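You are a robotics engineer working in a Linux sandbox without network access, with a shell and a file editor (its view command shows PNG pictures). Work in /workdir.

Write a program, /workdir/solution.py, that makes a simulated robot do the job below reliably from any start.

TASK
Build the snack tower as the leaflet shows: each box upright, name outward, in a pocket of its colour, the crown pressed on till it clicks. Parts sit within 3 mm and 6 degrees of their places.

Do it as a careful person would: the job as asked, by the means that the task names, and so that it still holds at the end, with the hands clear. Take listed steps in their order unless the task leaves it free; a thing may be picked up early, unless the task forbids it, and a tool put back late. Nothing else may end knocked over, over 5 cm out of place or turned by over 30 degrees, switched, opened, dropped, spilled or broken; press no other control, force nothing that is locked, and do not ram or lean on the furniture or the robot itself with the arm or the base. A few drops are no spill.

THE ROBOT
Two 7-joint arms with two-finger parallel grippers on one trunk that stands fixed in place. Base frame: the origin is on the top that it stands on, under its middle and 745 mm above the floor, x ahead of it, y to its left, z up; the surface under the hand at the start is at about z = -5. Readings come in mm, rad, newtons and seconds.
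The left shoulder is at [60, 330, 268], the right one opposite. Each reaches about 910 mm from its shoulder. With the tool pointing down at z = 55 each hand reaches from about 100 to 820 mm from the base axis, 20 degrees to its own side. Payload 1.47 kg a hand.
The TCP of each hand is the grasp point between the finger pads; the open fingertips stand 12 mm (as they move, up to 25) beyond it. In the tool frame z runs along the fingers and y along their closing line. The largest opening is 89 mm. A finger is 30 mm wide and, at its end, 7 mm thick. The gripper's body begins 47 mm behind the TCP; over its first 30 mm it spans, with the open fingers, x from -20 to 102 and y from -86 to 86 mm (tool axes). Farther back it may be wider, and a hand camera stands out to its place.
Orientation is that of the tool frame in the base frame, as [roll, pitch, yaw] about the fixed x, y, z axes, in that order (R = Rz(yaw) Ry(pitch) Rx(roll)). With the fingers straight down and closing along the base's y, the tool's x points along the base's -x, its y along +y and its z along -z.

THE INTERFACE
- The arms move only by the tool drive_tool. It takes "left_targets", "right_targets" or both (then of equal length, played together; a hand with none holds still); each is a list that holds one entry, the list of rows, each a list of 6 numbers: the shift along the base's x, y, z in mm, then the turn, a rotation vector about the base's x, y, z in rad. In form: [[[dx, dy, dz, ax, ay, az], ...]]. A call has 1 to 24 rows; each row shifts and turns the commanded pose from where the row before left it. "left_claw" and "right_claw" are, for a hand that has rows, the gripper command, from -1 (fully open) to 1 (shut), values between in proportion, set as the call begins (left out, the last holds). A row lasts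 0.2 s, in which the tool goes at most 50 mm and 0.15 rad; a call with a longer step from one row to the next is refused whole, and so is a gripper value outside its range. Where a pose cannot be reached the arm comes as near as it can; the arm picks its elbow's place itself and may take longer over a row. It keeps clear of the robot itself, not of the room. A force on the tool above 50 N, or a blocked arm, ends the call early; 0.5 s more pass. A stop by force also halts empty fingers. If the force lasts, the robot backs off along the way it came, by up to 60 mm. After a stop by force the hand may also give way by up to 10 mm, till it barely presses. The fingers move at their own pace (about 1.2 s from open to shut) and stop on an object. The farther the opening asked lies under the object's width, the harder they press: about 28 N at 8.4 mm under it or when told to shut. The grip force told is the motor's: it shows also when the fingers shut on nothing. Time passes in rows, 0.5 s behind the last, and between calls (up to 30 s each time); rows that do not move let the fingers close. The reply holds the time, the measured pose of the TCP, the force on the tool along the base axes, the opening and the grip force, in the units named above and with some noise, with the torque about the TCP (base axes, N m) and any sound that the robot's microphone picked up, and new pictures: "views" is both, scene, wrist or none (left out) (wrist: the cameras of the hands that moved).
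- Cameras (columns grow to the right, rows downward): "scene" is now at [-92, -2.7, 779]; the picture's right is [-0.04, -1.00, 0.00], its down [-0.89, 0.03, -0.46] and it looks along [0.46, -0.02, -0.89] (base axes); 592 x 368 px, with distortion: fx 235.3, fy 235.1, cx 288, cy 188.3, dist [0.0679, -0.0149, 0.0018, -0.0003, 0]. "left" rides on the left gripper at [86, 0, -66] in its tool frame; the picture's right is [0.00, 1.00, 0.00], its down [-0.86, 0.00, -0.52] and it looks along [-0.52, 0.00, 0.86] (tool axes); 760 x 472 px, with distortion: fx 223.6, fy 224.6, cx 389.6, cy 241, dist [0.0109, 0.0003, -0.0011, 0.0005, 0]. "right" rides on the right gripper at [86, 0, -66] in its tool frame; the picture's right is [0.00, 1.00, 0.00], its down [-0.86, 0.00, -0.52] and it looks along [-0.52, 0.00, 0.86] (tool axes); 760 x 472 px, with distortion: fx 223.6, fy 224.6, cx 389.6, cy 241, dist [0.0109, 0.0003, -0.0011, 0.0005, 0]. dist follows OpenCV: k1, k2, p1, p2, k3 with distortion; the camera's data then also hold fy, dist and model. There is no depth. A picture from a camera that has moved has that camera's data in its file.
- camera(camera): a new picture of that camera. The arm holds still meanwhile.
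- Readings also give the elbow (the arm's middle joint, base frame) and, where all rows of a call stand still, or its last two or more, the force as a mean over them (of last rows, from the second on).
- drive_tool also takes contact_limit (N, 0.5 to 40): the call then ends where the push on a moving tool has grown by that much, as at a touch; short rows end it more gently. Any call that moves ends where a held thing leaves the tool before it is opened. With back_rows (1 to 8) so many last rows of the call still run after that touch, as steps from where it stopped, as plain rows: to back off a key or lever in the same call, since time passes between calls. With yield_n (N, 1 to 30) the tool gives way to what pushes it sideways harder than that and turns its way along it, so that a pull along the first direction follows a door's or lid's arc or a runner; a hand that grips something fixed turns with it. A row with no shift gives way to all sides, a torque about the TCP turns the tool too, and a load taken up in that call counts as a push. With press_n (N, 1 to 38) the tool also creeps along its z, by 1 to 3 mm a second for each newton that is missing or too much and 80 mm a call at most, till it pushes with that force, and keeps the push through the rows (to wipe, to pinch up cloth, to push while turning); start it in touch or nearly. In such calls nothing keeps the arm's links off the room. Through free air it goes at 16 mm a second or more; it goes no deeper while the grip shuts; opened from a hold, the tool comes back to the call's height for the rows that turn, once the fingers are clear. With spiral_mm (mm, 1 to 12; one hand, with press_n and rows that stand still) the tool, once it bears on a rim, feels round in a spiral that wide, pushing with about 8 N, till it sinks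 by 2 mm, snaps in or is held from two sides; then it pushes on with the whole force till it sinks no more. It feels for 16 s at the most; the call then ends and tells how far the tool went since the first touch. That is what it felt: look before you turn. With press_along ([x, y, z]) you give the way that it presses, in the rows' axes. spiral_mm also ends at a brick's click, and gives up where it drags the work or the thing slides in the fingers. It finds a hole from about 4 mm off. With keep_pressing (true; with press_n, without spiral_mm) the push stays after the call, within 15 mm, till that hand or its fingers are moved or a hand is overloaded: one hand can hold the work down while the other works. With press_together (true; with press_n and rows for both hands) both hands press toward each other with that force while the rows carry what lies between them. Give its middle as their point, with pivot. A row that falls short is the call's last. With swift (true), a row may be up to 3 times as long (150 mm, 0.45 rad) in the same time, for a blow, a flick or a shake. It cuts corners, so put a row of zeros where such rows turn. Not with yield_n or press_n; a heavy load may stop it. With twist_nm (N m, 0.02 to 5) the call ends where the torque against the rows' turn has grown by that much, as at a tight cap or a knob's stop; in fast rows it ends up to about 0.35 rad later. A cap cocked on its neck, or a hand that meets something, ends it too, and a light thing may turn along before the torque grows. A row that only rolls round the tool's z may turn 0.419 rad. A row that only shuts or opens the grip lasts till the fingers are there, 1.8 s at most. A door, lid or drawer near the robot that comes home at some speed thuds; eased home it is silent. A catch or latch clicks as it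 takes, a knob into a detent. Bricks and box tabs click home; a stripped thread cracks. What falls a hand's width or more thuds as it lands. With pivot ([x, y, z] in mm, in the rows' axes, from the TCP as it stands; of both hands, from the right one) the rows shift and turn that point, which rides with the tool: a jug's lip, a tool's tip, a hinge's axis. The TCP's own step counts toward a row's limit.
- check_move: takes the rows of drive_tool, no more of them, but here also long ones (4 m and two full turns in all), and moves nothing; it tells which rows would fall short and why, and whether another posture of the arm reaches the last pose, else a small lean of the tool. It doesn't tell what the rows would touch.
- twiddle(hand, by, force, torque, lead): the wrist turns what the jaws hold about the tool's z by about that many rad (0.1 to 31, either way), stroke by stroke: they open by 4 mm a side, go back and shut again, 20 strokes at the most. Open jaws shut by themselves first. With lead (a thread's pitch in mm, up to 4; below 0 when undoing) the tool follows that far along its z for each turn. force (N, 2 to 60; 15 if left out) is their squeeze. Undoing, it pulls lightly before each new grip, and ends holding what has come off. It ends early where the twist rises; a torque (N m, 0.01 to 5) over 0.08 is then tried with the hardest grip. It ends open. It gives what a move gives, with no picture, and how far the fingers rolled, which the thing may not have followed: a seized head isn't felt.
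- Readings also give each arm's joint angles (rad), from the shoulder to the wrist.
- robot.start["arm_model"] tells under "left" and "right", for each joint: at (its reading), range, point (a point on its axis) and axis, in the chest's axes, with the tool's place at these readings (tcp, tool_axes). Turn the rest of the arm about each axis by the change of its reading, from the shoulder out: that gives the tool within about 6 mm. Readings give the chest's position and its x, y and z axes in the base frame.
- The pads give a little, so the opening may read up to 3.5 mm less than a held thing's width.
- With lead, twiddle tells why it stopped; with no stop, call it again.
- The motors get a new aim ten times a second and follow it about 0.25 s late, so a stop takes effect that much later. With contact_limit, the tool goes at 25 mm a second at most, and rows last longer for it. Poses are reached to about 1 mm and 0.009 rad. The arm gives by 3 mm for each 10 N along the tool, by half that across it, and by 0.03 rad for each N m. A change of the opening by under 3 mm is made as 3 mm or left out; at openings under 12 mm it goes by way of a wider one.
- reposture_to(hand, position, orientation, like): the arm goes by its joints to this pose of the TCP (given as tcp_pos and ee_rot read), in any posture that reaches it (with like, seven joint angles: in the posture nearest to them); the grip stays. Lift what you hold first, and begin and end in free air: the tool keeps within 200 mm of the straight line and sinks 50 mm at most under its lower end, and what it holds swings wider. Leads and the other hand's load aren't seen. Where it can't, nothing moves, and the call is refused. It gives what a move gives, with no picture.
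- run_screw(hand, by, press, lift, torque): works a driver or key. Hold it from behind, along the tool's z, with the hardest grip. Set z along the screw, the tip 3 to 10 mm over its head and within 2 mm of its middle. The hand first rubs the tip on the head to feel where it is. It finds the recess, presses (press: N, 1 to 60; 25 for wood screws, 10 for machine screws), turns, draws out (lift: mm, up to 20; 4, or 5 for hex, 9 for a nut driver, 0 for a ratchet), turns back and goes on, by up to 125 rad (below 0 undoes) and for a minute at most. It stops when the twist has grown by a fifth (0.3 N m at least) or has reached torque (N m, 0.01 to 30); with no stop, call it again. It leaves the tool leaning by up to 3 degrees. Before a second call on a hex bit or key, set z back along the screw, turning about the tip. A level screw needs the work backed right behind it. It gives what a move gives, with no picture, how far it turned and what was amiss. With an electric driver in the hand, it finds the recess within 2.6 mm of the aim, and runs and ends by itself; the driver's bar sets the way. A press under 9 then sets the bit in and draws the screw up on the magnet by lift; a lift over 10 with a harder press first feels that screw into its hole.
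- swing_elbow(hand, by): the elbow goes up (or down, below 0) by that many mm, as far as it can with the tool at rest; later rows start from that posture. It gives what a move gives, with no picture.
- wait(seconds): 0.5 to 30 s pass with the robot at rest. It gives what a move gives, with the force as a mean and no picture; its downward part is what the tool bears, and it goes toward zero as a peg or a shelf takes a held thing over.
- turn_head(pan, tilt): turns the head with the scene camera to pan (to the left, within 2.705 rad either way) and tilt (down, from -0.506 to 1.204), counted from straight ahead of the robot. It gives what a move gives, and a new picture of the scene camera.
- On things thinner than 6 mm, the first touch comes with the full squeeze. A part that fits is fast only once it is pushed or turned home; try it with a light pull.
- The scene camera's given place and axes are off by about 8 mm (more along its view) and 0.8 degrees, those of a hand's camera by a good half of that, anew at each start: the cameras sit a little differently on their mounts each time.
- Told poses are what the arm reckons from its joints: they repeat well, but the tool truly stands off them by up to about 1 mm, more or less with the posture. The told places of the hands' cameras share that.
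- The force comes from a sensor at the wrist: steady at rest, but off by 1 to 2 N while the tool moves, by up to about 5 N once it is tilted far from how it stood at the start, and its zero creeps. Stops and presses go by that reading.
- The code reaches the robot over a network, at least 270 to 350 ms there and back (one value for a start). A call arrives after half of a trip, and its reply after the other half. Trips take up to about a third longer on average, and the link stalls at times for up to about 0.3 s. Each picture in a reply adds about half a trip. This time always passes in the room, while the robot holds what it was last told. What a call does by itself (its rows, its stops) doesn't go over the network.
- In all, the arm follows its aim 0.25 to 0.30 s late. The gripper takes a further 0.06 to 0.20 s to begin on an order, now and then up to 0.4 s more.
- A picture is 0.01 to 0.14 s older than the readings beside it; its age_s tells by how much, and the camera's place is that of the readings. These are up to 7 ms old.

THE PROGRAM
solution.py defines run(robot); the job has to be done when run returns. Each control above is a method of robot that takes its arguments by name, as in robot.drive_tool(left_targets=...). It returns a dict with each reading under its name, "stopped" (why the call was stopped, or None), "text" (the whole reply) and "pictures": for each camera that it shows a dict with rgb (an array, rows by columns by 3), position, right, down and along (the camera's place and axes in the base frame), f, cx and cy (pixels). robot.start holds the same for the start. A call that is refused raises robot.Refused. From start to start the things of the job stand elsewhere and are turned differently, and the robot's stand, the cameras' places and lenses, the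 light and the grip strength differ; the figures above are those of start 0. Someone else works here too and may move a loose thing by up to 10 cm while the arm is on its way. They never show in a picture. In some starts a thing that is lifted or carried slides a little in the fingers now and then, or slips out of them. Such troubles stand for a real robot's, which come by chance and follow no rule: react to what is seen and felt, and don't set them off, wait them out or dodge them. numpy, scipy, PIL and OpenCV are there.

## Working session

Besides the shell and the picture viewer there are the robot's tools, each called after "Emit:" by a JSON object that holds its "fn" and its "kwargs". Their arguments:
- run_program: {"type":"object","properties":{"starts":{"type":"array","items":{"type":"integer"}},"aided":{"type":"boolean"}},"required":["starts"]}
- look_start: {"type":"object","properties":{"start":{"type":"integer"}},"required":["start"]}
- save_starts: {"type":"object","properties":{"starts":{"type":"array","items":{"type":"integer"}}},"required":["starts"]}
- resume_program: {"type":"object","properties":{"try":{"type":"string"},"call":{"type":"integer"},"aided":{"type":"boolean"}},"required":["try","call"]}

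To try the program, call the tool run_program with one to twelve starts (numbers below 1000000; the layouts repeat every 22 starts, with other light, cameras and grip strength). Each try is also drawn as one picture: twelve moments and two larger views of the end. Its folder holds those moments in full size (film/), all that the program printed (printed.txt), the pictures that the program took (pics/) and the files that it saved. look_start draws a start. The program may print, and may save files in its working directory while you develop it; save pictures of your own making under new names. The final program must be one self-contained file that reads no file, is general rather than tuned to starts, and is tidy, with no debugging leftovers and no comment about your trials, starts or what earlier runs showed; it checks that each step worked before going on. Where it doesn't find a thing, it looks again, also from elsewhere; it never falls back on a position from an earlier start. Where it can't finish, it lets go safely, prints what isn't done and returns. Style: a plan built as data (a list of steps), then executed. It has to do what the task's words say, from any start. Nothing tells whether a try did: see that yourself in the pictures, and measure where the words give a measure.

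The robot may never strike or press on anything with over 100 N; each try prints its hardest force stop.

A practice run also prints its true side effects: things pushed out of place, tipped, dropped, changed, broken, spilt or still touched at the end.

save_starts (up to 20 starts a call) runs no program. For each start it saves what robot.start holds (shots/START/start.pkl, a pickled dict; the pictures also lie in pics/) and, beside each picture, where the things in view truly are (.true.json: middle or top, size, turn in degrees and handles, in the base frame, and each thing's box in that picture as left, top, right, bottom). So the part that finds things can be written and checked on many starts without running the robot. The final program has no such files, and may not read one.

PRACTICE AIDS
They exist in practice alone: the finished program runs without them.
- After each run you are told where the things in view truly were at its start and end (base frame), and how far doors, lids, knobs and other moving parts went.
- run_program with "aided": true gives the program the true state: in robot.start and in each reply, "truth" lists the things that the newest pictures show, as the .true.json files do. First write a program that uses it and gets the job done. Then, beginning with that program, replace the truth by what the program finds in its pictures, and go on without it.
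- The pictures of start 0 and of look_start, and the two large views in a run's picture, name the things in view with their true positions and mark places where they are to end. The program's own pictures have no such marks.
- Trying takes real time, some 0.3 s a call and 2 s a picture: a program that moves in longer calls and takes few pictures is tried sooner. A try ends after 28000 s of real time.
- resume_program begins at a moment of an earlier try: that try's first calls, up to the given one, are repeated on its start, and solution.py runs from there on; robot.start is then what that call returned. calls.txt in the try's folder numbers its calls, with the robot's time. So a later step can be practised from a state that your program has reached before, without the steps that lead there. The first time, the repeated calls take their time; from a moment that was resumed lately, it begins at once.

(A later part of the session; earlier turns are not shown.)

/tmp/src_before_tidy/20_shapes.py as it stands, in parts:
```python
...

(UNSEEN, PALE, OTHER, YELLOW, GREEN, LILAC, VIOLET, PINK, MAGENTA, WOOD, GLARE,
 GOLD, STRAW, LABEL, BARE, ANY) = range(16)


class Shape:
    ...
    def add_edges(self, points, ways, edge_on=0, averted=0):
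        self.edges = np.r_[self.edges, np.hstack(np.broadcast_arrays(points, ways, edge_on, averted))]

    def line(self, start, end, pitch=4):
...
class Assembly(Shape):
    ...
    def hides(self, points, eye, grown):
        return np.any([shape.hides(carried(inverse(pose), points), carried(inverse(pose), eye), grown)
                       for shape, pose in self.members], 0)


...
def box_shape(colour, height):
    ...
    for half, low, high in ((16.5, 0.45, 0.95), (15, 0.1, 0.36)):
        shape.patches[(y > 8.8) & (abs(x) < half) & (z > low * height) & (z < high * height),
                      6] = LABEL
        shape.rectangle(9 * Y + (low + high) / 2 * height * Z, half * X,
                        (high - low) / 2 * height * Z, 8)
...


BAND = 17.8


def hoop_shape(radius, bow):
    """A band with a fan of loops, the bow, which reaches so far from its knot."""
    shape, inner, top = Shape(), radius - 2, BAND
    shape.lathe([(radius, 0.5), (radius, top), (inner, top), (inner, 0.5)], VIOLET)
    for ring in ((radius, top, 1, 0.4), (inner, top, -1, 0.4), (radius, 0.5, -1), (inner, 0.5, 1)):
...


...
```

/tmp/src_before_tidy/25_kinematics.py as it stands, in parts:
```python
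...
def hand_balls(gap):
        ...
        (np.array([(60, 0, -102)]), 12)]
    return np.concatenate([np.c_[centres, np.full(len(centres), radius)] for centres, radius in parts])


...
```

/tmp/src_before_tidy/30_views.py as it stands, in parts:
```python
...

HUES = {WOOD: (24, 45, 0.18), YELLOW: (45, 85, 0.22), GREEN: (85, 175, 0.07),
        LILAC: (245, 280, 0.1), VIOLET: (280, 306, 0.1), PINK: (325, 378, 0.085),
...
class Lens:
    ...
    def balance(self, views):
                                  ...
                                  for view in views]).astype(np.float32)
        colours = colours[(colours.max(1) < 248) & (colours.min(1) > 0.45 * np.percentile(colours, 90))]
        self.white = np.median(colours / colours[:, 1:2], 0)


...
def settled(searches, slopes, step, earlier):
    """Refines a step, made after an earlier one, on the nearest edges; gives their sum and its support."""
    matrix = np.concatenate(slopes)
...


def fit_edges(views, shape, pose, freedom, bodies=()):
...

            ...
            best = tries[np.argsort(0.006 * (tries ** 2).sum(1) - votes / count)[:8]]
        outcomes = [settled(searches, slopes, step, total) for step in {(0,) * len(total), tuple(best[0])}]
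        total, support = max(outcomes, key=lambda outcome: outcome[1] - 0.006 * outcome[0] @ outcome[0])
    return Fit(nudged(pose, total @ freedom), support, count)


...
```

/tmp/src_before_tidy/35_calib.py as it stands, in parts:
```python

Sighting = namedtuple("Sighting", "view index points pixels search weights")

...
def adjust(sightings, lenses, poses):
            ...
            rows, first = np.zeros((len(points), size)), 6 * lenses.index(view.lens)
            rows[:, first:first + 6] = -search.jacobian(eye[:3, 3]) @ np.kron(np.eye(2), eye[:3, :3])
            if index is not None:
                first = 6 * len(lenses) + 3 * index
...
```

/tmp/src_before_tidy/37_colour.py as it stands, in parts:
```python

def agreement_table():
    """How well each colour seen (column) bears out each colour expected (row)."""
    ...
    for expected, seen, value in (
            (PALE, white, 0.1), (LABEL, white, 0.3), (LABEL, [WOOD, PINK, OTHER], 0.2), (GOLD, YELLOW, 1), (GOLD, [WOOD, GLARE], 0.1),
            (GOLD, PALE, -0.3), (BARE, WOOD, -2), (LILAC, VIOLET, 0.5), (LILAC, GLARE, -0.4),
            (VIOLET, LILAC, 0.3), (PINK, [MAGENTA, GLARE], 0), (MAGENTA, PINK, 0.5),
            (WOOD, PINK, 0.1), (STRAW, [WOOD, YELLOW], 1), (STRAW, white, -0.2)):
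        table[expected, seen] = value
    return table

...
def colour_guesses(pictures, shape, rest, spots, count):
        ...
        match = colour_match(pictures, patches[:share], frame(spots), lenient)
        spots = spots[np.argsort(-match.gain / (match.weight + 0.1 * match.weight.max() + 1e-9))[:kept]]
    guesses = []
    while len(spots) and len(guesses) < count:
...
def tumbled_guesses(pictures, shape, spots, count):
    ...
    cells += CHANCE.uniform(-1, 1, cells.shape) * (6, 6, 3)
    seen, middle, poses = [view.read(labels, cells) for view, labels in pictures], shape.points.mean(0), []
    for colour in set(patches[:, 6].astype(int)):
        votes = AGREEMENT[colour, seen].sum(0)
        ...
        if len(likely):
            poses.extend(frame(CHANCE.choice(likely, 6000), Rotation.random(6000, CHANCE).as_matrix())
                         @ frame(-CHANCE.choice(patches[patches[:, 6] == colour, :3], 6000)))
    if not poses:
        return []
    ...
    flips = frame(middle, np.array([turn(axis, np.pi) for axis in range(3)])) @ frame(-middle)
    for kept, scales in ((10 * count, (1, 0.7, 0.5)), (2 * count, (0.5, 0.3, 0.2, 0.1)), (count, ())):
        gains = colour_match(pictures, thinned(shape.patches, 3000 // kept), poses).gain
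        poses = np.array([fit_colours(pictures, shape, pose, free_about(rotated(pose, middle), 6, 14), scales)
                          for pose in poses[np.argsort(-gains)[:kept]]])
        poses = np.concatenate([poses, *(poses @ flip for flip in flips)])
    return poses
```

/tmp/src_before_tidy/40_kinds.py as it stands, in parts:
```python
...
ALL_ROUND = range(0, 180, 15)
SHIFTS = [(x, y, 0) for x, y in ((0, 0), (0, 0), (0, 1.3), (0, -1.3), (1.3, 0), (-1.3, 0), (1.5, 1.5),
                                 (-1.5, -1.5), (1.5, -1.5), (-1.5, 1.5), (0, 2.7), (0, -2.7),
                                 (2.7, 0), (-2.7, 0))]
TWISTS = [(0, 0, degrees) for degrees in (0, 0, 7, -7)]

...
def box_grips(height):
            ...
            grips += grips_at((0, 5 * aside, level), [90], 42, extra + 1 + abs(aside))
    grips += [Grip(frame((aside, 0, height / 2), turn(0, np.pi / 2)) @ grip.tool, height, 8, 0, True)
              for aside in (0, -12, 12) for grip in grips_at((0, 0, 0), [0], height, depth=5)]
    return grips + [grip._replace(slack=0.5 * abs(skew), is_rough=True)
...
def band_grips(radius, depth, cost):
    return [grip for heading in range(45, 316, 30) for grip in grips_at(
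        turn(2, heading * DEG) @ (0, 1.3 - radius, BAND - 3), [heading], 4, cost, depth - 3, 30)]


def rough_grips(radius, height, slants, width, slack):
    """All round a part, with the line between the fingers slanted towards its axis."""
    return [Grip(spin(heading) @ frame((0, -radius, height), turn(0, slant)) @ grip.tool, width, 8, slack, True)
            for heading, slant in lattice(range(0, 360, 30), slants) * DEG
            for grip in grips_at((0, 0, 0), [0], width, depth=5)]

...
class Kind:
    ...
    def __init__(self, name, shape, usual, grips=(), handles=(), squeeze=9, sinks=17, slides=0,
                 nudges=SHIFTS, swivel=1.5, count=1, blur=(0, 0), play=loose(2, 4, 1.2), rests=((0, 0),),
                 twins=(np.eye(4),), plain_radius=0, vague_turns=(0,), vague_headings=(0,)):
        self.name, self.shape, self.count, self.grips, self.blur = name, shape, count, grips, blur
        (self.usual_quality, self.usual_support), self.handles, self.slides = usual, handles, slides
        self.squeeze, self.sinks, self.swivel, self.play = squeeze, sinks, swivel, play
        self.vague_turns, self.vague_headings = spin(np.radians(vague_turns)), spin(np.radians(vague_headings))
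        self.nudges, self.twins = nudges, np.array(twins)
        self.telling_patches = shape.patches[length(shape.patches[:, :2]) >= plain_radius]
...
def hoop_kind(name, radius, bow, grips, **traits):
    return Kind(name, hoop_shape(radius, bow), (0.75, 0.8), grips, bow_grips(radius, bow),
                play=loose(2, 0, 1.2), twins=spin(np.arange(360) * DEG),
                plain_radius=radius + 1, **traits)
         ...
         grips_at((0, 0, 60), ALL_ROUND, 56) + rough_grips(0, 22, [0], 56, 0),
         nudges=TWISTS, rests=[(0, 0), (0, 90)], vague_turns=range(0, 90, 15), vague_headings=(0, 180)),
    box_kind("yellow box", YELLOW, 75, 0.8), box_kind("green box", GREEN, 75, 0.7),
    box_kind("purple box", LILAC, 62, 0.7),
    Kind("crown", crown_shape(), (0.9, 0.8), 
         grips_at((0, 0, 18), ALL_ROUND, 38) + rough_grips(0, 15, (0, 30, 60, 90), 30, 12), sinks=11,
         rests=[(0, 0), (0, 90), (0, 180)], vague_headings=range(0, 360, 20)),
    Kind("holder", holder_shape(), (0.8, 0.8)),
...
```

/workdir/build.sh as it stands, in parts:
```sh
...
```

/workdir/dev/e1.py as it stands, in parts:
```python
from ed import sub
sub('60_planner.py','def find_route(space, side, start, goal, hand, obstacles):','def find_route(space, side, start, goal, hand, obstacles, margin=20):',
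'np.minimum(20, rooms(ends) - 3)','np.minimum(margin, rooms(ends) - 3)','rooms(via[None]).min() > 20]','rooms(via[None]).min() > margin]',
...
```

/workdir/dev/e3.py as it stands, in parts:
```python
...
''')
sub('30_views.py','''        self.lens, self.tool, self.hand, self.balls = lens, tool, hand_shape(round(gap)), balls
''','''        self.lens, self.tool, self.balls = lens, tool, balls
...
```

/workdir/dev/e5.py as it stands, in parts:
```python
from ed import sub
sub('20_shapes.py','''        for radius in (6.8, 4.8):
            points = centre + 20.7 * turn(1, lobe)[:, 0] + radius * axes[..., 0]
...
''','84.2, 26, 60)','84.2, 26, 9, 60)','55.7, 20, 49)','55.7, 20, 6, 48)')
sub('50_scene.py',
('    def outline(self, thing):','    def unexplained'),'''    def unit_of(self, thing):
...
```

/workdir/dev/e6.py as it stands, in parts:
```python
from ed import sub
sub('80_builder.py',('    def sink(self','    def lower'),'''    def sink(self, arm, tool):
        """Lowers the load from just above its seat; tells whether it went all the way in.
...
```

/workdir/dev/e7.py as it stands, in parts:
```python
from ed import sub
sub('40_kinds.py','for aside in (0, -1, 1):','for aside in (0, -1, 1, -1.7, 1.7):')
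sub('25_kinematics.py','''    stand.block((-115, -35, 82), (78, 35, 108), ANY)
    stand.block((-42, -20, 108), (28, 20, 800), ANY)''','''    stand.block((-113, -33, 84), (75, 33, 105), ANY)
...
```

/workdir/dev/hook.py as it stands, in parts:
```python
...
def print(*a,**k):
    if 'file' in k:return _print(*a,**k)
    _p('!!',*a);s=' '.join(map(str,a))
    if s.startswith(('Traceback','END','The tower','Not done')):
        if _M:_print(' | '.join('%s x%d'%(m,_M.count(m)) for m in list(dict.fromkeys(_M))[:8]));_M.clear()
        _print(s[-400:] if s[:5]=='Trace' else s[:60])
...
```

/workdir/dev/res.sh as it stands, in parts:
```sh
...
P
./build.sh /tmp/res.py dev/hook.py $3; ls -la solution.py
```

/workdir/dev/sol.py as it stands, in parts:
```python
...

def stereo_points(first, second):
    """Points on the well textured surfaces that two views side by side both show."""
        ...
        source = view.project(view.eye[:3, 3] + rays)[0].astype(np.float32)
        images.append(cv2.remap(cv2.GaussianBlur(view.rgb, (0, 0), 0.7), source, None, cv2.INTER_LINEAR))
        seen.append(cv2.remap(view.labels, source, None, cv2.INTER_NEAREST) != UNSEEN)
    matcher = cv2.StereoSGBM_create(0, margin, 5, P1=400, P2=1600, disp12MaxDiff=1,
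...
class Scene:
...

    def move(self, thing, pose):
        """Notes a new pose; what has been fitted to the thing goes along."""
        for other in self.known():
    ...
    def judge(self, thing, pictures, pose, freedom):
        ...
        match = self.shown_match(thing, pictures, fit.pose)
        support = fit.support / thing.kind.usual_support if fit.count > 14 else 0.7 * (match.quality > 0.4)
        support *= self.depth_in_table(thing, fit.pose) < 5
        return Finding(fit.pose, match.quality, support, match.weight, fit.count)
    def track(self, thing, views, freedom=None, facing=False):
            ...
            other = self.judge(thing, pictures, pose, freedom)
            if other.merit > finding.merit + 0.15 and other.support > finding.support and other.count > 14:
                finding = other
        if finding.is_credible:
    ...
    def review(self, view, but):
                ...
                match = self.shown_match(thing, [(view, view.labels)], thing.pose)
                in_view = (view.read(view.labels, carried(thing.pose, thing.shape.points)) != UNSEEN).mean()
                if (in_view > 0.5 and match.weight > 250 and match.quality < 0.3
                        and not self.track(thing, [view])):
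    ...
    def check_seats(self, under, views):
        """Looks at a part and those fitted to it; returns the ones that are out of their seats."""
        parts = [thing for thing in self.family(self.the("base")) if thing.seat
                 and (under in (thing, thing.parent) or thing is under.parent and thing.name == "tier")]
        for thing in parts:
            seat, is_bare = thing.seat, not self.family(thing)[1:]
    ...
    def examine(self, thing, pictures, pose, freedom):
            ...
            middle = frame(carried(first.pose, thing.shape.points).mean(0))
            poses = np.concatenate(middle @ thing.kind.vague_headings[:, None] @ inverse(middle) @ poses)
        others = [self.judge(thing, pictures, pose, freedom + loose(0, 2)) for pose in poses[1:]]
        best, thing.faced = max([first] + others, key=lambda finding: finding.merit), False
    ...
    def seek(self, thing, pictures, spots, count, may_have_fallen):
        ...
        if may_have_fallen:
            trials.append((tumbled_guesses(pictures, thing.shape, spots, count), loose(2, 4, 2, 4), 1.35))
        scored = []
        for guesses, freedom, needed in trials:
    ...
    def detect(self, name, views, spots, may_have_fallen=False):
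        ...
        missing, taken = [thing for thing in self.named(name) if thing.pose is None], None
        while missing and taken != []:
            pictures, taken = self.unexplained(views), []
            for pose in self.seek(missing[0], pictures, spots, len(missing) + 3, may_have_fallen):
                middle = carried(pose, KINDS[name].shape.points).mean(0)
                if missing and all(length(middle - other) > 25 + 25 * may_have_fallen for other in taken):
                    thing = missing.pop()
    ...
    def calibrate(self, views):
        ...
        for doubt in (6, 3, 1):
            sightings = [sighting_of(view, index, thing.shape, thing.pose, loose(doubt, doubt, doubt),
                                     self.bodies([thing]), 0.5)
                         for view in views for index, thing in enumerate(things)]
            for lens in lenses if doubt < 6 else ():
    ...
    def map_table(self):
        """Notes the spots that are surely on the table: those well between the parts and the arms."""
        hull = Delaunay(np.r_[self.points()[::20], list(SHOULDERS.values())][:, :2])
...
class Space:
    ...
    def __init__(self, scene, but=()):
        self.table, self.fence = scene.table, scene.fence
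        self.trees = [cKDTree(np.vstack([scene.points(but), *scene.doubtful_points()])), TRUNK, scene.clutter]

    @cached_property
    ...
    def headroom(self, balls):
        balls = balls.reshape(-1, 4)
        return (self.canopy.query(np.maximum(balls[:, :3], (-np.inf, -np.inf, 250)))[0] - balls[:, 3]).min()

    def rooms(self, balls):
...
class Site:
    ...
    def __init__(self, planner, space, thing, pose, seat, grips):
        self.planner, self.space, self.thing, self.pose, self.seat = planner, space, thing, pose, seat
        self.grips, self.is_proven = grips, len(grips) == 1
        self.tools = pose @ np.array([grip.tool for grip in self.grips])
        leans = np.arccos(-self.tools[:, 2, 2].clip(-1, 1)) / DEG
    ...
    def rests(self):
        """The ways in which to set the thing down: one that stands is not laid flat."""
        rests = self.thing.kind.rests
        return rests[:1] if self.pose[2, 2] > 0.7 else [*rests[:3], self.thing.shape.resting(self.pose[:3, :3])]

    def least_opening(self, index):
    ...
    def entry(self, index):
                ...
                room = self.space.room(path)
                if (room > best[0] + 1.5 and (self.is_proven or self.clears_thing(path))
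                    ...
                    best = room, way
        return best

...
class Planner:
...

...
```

```bash
cd /workdir/dev && python - <<'E'
from ed import sub
sub('20_shapes.py','''        self.edges = np.r_[self.edges, np.hstack(np.broadcast_arrays(points, ways, edge_on, averted))]
''','''        edges = np.hstack(np.broadcast_arrays(points, ways, edge_on, averted))
        self.edges = np.r_[self.edges, edges]
''','''        return np.any([shape.hides(carried(inverse(pose), points), carried(inverse(pose), eye), grown)
                       for shape, pose in self.members], 0)
''','''        members = [(shape, inverse(pose)) for shape, pose in self.members]
        return np.any([shape.hides(carried(back, points), carried(back, eye), grown)
                       for shape, back in members], 0)
''','''        shape.patches[(y > 8.8) & (abs(x) < half) & (z > low * height) & (z < high * height),
                      6] = LABEL
''','''        inside = (y > 8.8) & (abs(x) < half) & (z > low * height) & (z < high * height)
        shape.patches[inside, 6] = LABEL
''','BAND = 17.8\n','','GOLD, STRAW, LABEL, BARE, ANY) = range(16)\n','GOLD, STRAW, LABEL, BARE, ANY) = range(16)\nBAND_HEIGHT = 17.8\n','radius - 2, BAND\n','radius - 2, BAND_HEIGHT\n',
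'(UNSEEN, PALE,','# The classes of colour that a pixel can have, then those that only a patch of a shape has.\n(UNSEEN, PALE,')
sub('25_kinematics.py','''    return np.concatenate([np.c_[centres, np.full(len(centres), radius)] for centres, radius in parts])
''','''    return np.vstack([np.c_[centres, np.full(len(centres), radius)] for centres, radius in parts])
''')
sub('30_views.py','''        colours = colours[(colours.max(1) < 248) & (colours.min(1) > 0.45 * np.percentile(colours, 90))]
''','''        is_bright = colours.min(1) > 0.45 * np.percentile(colours, 90)
        colours = colours[is_bright & (colours.max(1) < 248)]
''','"""Refines a step, made after an earlier one, on the nearest edges; gives their sum and its support."""',
'"""Refines a step on the nearest edges; gives its sum with the earlier one, and its support."""',
'''        outcomes = [settled(searches, slopes, step, total) for step in {(0,) * len(total), tuple(best[0])}]
        total, support = max(outcomes, key=lambda outcome: outcome[1] - 0.006 * outcome[0] @ outcome[0])
''','''        steps = {(0,) * len(total), tuple(best[0])}
        total, support = max((settled(searches, slopes, step, total) for step in steps),
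                             key=lambda outcome: outcome[1] - 0.006 * outcome[0] @ outcome[0])
''','HUES = {','# The first and last hue (degrees) and the least chroma of each class of colour.\nHUES = {')
sub('35_calib.py','''            rows[:, first:first + 6] = -search.jacobian(eye[:3, 3]) @ np.kron(np.eye(2), eye[:3, :3])
''','''            axes = np.kron(np.eye(2), eye[:3, :3])
            rows[:, first:first + 6] = -search.jacobian(eye[:3, 3]) @ axes
''','Sighting = named','# ---------------------------------------------------------------- calibrating the cameras\n\nSighting = named')
sub('37_colour.py','def agreement_table','# ---------------------------------------------------------------- finding parts by their colours\n\ndef agreement_table',
('            (PALE, white, 0.1), (LABEL','        table[expected, seen] = value'),'''            (PALE, white, 0.1), (LABEL, white, 0.3), (LABEL, [WOOD, PINK, OTHER], 0.2),
            (GOLD, YELLOW, 1), (GOLD, [WOOD, GLARE], 0.1), (GOLD, PALE, -0.3), (BARE, WOOD, -2),
            (LILAC, VIOLET, 0.5), (LILAC, GLARE, -0.4), (VIOLET, LILAC, 0.3),
            (PINK, [MAGENTA, GLARE], 0), (MAGENTA, PINK, 0.5), (WOOD, PINK, 0.1),
            (STRAW, [WOOD, YELLOW], 1), (STRAW, white, -0.2)):
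''','''        spots = spots[np.argsort(-match.gain / (match.weight + 0.1 * match.weight.max() + 1e-9))[:kept]]
''','''        scores = match.gain / (match.weight + 0.1 * match.weight.max() + 1e-9)
        spots = spots[np.argsort(-scores)[:kept]]
''','''    seen, middle, poses = [view.read(labels, cells) for view, labels in pictures], shape.points.mean(0), []
''','''    seen = [view.read(labels, cells) for view, labels in pictures]
    middle, poses = shape.points.mean(0), []
''','''            poses.extend(frame(CHANCE.choice(likely, 6000), Rotation.random(6000, CHANCE).as_matrix())
                         @ frame(-CHANCE.choice(patches[patches[:, 6] == colour, :3], 6000)))
''','''            places = frame(CHANCE.choice(likely, 6000), Rotation.random(6000, CHANCE).as_matrix())
            poses.extend(places @ frame(-CHANCE.choice(patches[patches[:, 6] == colour, :3], 6000)))
''','''    for kept, scales in ((10 * count, (1, 0.7, 0.5)), (2 * count, (0.5, 0.3, 0.2, 0.1)), (count, ())):
''','''    rounds = (10 * count, (1, 0.7, 0.5)), (2 * count, (0.5, 0.3, 0.2, 0.1)), (count, ())
    for kept, scales in rounds:
''','''        poses = np.array([fit_colours(pictures, shape, pose, free_about(rotated(pose, middle), 6, 14), scales)
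                          for pose in poses[np.argsort(-gains)[:kept]]])
''','''        poses = np.array([
            fit_colours(pictures, shape, pose, free_about(rotated(pose, middle), 6, 14), scales)
            for pose in poses[np.argsort(-gains)[:kept]]])
''')
sub('40_kinds.py',('SHIFTS = [','TWISTS ='),'''SHIFTS = [(x, y, 0) for x, y in (
    (0, 0), (0, 0), (0, 1.3), (0, -1.3), (1.3, 0), (-1.3, 0), (1.5, 1.5), (-1.5, -1.5), (1.5, -1.5),
    (-1.5, 1.5), (0, 2.7), (0, -2.7), (2.7, 0), (-2.7, 0))]
''','''    grips += [Grip(frame((aside, 0, height / 2), turn(0, np.pi / 2)) @ grip.tool, height, 8, 0, True)
''','''    grips += [Grip(frame((aside, 0, height / 2), turn(0, 90 * DEG)) @ grip.tool, height, 8, 0, True)
''','''    return [Grip(spin(heading) @ frame((0, -radius, height), turn(0, slant)) @ grip.tool, width, 8, slack, True)
''','''    return [Grip(spin(heading) @ frame((0, -radius, height), turn(0, slant)) @ grip.tool,
                 width, 8, slack, True)
''',('    return [grip for heading in range(45, 316, 30)','\n\ndef rough_grips'),'''    return [grip for heading in range(45, 316, 30)
            for grip in grips_at(turn(2, heading * DEG) @ (0, 1.3 - radius, BAND_HEIGHT - 3),
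                                 [heading], 4, cost, depth - 3, 30)]
''',('                 nudges=SHIFTS, swivel','        self.name, self.shape'),'''                 nudges=SHIFTS, swivel=1.5, count=1, blur=(0, 0), play=loose(2, 4, 1.2),
                 rests=((0, 0),), twins=(np.eye(4),), plain_radius=0, vague_turns=(0,),
                 vague_headings=(0,)):
''','''        self.vague_turns, self.vague_headings = spin(np.radians(vague_turns)), spin(np.radians(vague_headings))
''','''        self.vague_turns = spin(np.radians(vague_turns))
        self.vague_headings = spin(np.radians(vague_headings))
''','''vague_turns=range(0, 90, 15), vague_headings=(0, 180)),''','''vague_turns=range(0, 90, 15),
         vague_headings=(0, 180)),''',''' 30, 12), sinks=11,
         rests''',''' 30, 12),
         sinks=11, rests''','''75, 0.8), box_kind("green''','''75, 0.8),
    box_kind("green''')
sub('48_stereo.py','def stereo_points','# ---------------------------------------------------------------- mapping what else stands about\n\ndef stereo_points',
'''        images.append(cv2.remap(cv2.GaussianBlur(view.rgb, (0, 0), 0.7), source, None, cv2.INTER_LINEAR))
''','''        smooth = cv2.GaussianBlur(view.rgb, (0, 0), 0.7)
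        images.append(cv2.remap(smooth, source, None, cv2.INTER_LINEAR))
''')
sub('50_scene.py','''        support = fit.support / thing.kind.usual_support if fit.count > 14 else 0.7 * (match.quality > 0.4)
''','''        support = (fit.support / thing.kind.usual_support if fit.count > 14
                   else 0.7 * (match.quality > 0.4))
''','''            if other.merit > finding.merit + 0.15 and other.support > finding.support and other.count > 14:
''','''            if (other.merit > finding.merit + 0.15 and other.support > finding.support
                    and other.count > 14):
''','''                in_view = (view.read(view.labels, carried(thing.pose, thing.shape.points)) != UNSEEN).mean()
                if (in_view > 0.5 and''','''                in_view = view.read(view.labels, carried(thing.pose, thing.shape.points)) != UNSEEN
                if (in_view.mean() > 0.5 and''',
'''        parts = [thing for thing in self.family(self.the("base")) if thing.seat
                 and (under in (thing, thing.parent) or thing is under.parent and thing.name == "tier")]
''','''        parts = [thing for thing in self.family(self.the("base")) if thing.seat and (
            under in (thing, thing.parent) or thing is under.parent and thing.name == "tier")]
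''','''            poses = np.concatenate(middle @ thing.kind.vague_headings[:, None] @ inverse(middle) @ poses)
''','''            headings = middle @ thing.kind.vague_headings[:, None] @ inverse(middle)
            poses = np.concatenate(headings @ poses)
''','''            trials.append((tumbled_guesses(pictures, thing.shape, spots, count), loose(2, 4, 2, 4), 1.35))
''','''            guesses = tumbled_guesses(pictures, thing.shape, spots, count)
            trials.append((guesses, loose(2, 4, 2, 4), 1.35))
''','''        while missing and taken != []:
''','''        spacing = 50 if may_have_fallen else 25
        while missing and taken != []:
''','> 25 + 25 * may_have_fallen for','> spacing for',
'''            sightings = [sighting_of(view, index, thing.shape, thing.pose, loose(doubt, doubt, doubt),
                                     self.bodies([thing]), 0.5)
''','''            sightings = [sighting_of(view, index, thing.shape, thing.pose,
                                     loose(doubt, doubt, doubt), self.bodies([thing]), 0.5)
''','"""Notes the spots that are surely on the table: those well between the parts and the arms."""','"""Notes the spots that are surely on the table: well between the parts and the arms."""',
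'''    def move(self, thing, pose):
''','''    def floor_plan(self, but):
        """All that stands on the table, seen from above, as a search tree."""
        return cKDTree(np.r_[self.points(but), self.clutter.data, TRUNK.data][:, :2])

    def move(self, thing, pose):
''')
sub('60_planner.py','''        self.trees = [cKDTree(np.vstack([scene.points(but), *scene.doubtful_points()])), TRUNK, scene.clutter]
''','''        parts = cKDTree(np.vstack([scene.points(but), *scene.doubtful_points()]))
        self.trees = [parts, TRUNK, scene.clutter]
''','''        return (self.canopy.query(np.maximum(balls[:, :3], (-np.inf, -np.inf, 250)))[0] - balls[:, 3]).min()
''','''        raised = np.maximum(balls[:, :3], (-np.inf, -np.inf, 250))
        return (self.canopy.query(raised)[0] - balls[:, 3]).min()
''','''        self.planner, self.space, self.thing, self.pose, self.seat = planner, space, thing, pose, seat
        self.grips, self.is_proven = grips, len(grips) == 1
''','''        self.planner, self.space, self.thing, self.pose = planner, space, thing, pose
        self.seat, self.grips, self.is_proven = seat, grips, len(grips) == 1
''','''        rests = self.thing.kind.rests
        return rests[:1] if self.pose[2, 2] > 0.7 else [*rests[:3], self.thing.shape.resting(self.pose[:3, :3])]
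''','''        if self.pose[2, 2] > 0.7:
            return self.thing.kind.rests[:1]
        return [*self.thing.kind.rests[:3], self.thing.shape.resting(self.pose[:3, :3])]
''','''                if (room > best[0] + 1.5 and (self.is_proven or self.clears_thing(path))
                        and self.space.room(swept(load, way)) > min(self.space.room(load), 4) - 1.5):
                    best = room, way
        return best

    def clears_thing(self, balls):
        own''','''                if room > best[0] + 1.5 and self.clears_thing(path) and self.comes_free(load, way):
                    best = room, way
        return best

    def comes_free(self, load, way):
        return self.space.room(swept(load, way)) > min(self.space.room(load), 4) - 1.5

    def clears_thing(self, balls):
        if self.is_proven:
            return True
        own''','''        source = Site(self, Space(self.scene, [thing]), thing, pose, None, grips or thing.kind.grips)
''','''        space = Space(self.scene, [thing])
        source = Site(self, space, thing, pose, None, grips or thing.kind.grips)
''','''                    best, limit = Move(cost, side, source.grips[index], source, pick, goal, place), cost - 0.5
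''','''                    best = Move(cost, side, source.grips[index], source, pick, goal, place)
                    limit = cost - 0.5
''','''                second = first and self.best_move([(site, goal) for goal in goals], limit - first.cost)
''','''                onward = [(site, goal) for goal in goals]
                second = first and self.best_move(onward, limit - first.cost)
''','''            if not move and self.sides_for(goals):
                point = source.pose[:3, 3]
                stands = next(self.free_sites(source, self.sides_for(goals), point, source.rests[:1]), [])
''','''            if not move and self.sides_for(goals):
                point, givers = source.pose[:3, 3], self.sides_for(goals)
                stands = next(self.free_sites(source, givers, point, source.rests[:1]), [])
''','''        others = cKDTree(np.r_[self.scene.points([base]), self.scene.clutter.data, TRUNK.data][:, :2])
        gains = column_distance(spots).clip(max=222) - column_distance(base.pose[:3, 3]) - 0.3 * shifts
''','''        others, distance = self.scene.floor_plan([base]), column_distance(base.pose[:3, 3])
        gains = column_distance(spots).clip(max=222) - distance - 0.3 * shifts
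''','''        others = cKDTree(np.r_[self.scene.points([thing]), self.scene.clutter.data, TRUNK.data][:, :2])
''','''        others = self.scene.floor_plan([thing])
''','''        obstacles = np.r_[scene.points([thing]), scene.clutter.data, TRUNK.data]
''','','cKDTree(obstacles[:, :2]).query','scene.floor_plan([thing]).query')
sub('70_arms.py','"""Takes a posture, in stages if the tool would swing wide; turns back if it meets something."""','"""Takes a posture, in stages if the tool would swing wide; turns back at an obstacle."""')
sub('80_builder.py','''                again, self.misjudged = self.misjudged is thing, thing
                raise (OutOfReach if again else Setback)(f"the {thing.name} stands otherwise than it did")
''','''                setback = OutOfReach if self.misjudged is thing else Setback
                self.misjudged = thing
                raise setback(f"the {thing.name} stands otherwise than it did")
''','''            if is_near(frame(thing.pose[:3, 3] * (1, 1, 0) + goal.pose[2, 3] * Z, thing.pose[:3, :3]),
                       goal.pose, distance, degrees):
''','''            levelled = frame((goal.pose[2, 3] - thing.pose[2, 3]) * Z) @ thing.pose
            if is_near(levelled, goal.pose, distance, degrees):
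''','''                    drift = arm.reading("tcp_pos") - touch
                    if self.rig.clicked or arm.reading("ft_force")[2] - rest > 40 or length(drift) > 9:
''','''                    drift, push = arm.reading("tcp_pos") - touch, arm.reading("ft_force")[2] - rest
                    if self.rig.clicked or push > 40 or length(drift) > 9:
''','''    finally:
        builder.retire()
''','''    except Exception as error:
        print(f"Stopped by an error: {error!r}")
    builder.retire()
''')
import glob,re
for f in sorted(glob.glob('/workdir/src/*.py')):
    s=open(f).read()
    s=re.sub(r' +\n','\n',s);s=re.sub(r'\n{4,}','\n\n\n',s).strip('\n')+'\n'
    if '00_head' not in f:s='\n\n'+s
    open(f,'w').write(s)
E
cd ..; ./build.sh; awk 'length>100{print FILENAME":"FNR":"$0}' src/*.py; python - <<'E'
import ast,re
s=open('/workdir/dev/sol.py').read();T=ast.parse(s)
names=[n.name for n in ast.walk(T) if isinstance(n,(ast.FunctionDef,ast.ClassDef))]+[t.id for n in T.body if isinstance(n,ast.Assign) for t in ast.walk(n.targets[0]) if isinstance(t,ast.Name)]+[a.asname or a.name for n in T.body if isinstance(n,(ast.Import,ast.ImportFrom)) for a in n.names]
print('unused',[n for n in set(names) if len(re.findall(r'\b'+n+r'\b',s))<2])
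L=s.split('\n')
for n in T.body:
    if isinstance(n,(ast.FunctionDef,ast.ClassDef)):
        k=min([n.lineno]+[d.lineno for d in n.decorator_list])-1
        if not(L[k-1]==''and(L[k-2]==''or L[k-2].startswith('# ---'))):print('blank',n.name)
for f in ast.walk(T):
    if isinstance(f,ast.FunctionDef):
        st={x.id for x in ast.walk(f) if isinstance(x,ast.Name) and isinstance(x.ctx,ast.Store)}|{a.arg for a in f.args.args};ld={x.id for x in ast.walk(f) if isinstance(x,ast.Name) and isinstance(x.ctx,ast.Load)}
        u=st-ld-{'_','self'}
        if u:print(f.name,u)
E
cd dev; cat p1all.sh; (time bash p1all.sh) 2>&1 | tail -30
```

```text
unused []
export OMP_NUM_THREADS=1
python p1.py 0 1 2 3 4 5 6 7 8 9 > /tmp/p1a.txt 2>&1 &
python p1.py 10 11 12 13 14 15 16 17 18 19 20 21 > /tmp/p1b.txt 2>&1; wait
cat /tmp/p1a.txt /tmp/p1b.txt | python -c "
import sys,re
for l in sys.stdin:
    p=l.strip().split(' ',4);print(p[:2],len(p[2]),[x for x in (p[4] if len(p)>4 else '').split(' | ') if 'FAIL' in x or 'NOROUTE' in x or re.search(r' c([3-9]\d|2[5-9]|\d\d\d) ',x) or 'small' in x])"
['0', '12/0.6/7'] 18 []
['1', '17/0.4/5'] 18 []
['2', '11/0.6/8'] 18 []
['3', '55/0.2/10'] 20 []
['4', '41/7.8/12'] 19 []
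['5', '14/0.4/5'] 18 []
['6', '34/0.2/5'] 19 []
['7', '31/0.8/8'] 19 ['yellow  r RELAY c32 w42 g5 lean 30/30 room 9/30']
['8', '15/0.7/5'] 19 []
['9', '59/0.6/17'] 20 []
['10', '17/0.5/12'] 18 []
['11', '9/0.6/15'] 18 []
['12', '34/1.1/16'] 19 []
['13', '15/0.7/16'] 19 []
['14', '13/0.6/8'] 18 []
['15', '8/0.4/9'] 18 []
['16', '14/0.6/9'] 19 []
['17', '10/0.3/6'] 18 []
['18', '13/0.3/10'] 19 []
['19', '10/0.3/9'] 18 []
['20', '21/2.6/16'] 19 ['purple  l RELAY c33 w18 g10 lean 45/45 room 2/30']
['21', '10/0.6/11'] 18 []

real	4m54.860s
user	7m51.704s
sys	0m0.473s
```

```bash
cd /workdir; python - <<'E'
s=open('dev/hook.py').read()
s=s.replace("    _p('!!',*a);s=' '.join(map(str,a))\n","    _p('!!',*a);s=' '.join(map(str,a))\n    if s.startswith('Stopped by'):s=_tb.format_exc();_p(s)\n")
open('dev/hook.py','w').write(s)
E
./build.sh dev/hook.py
```

```text
(no output)
```

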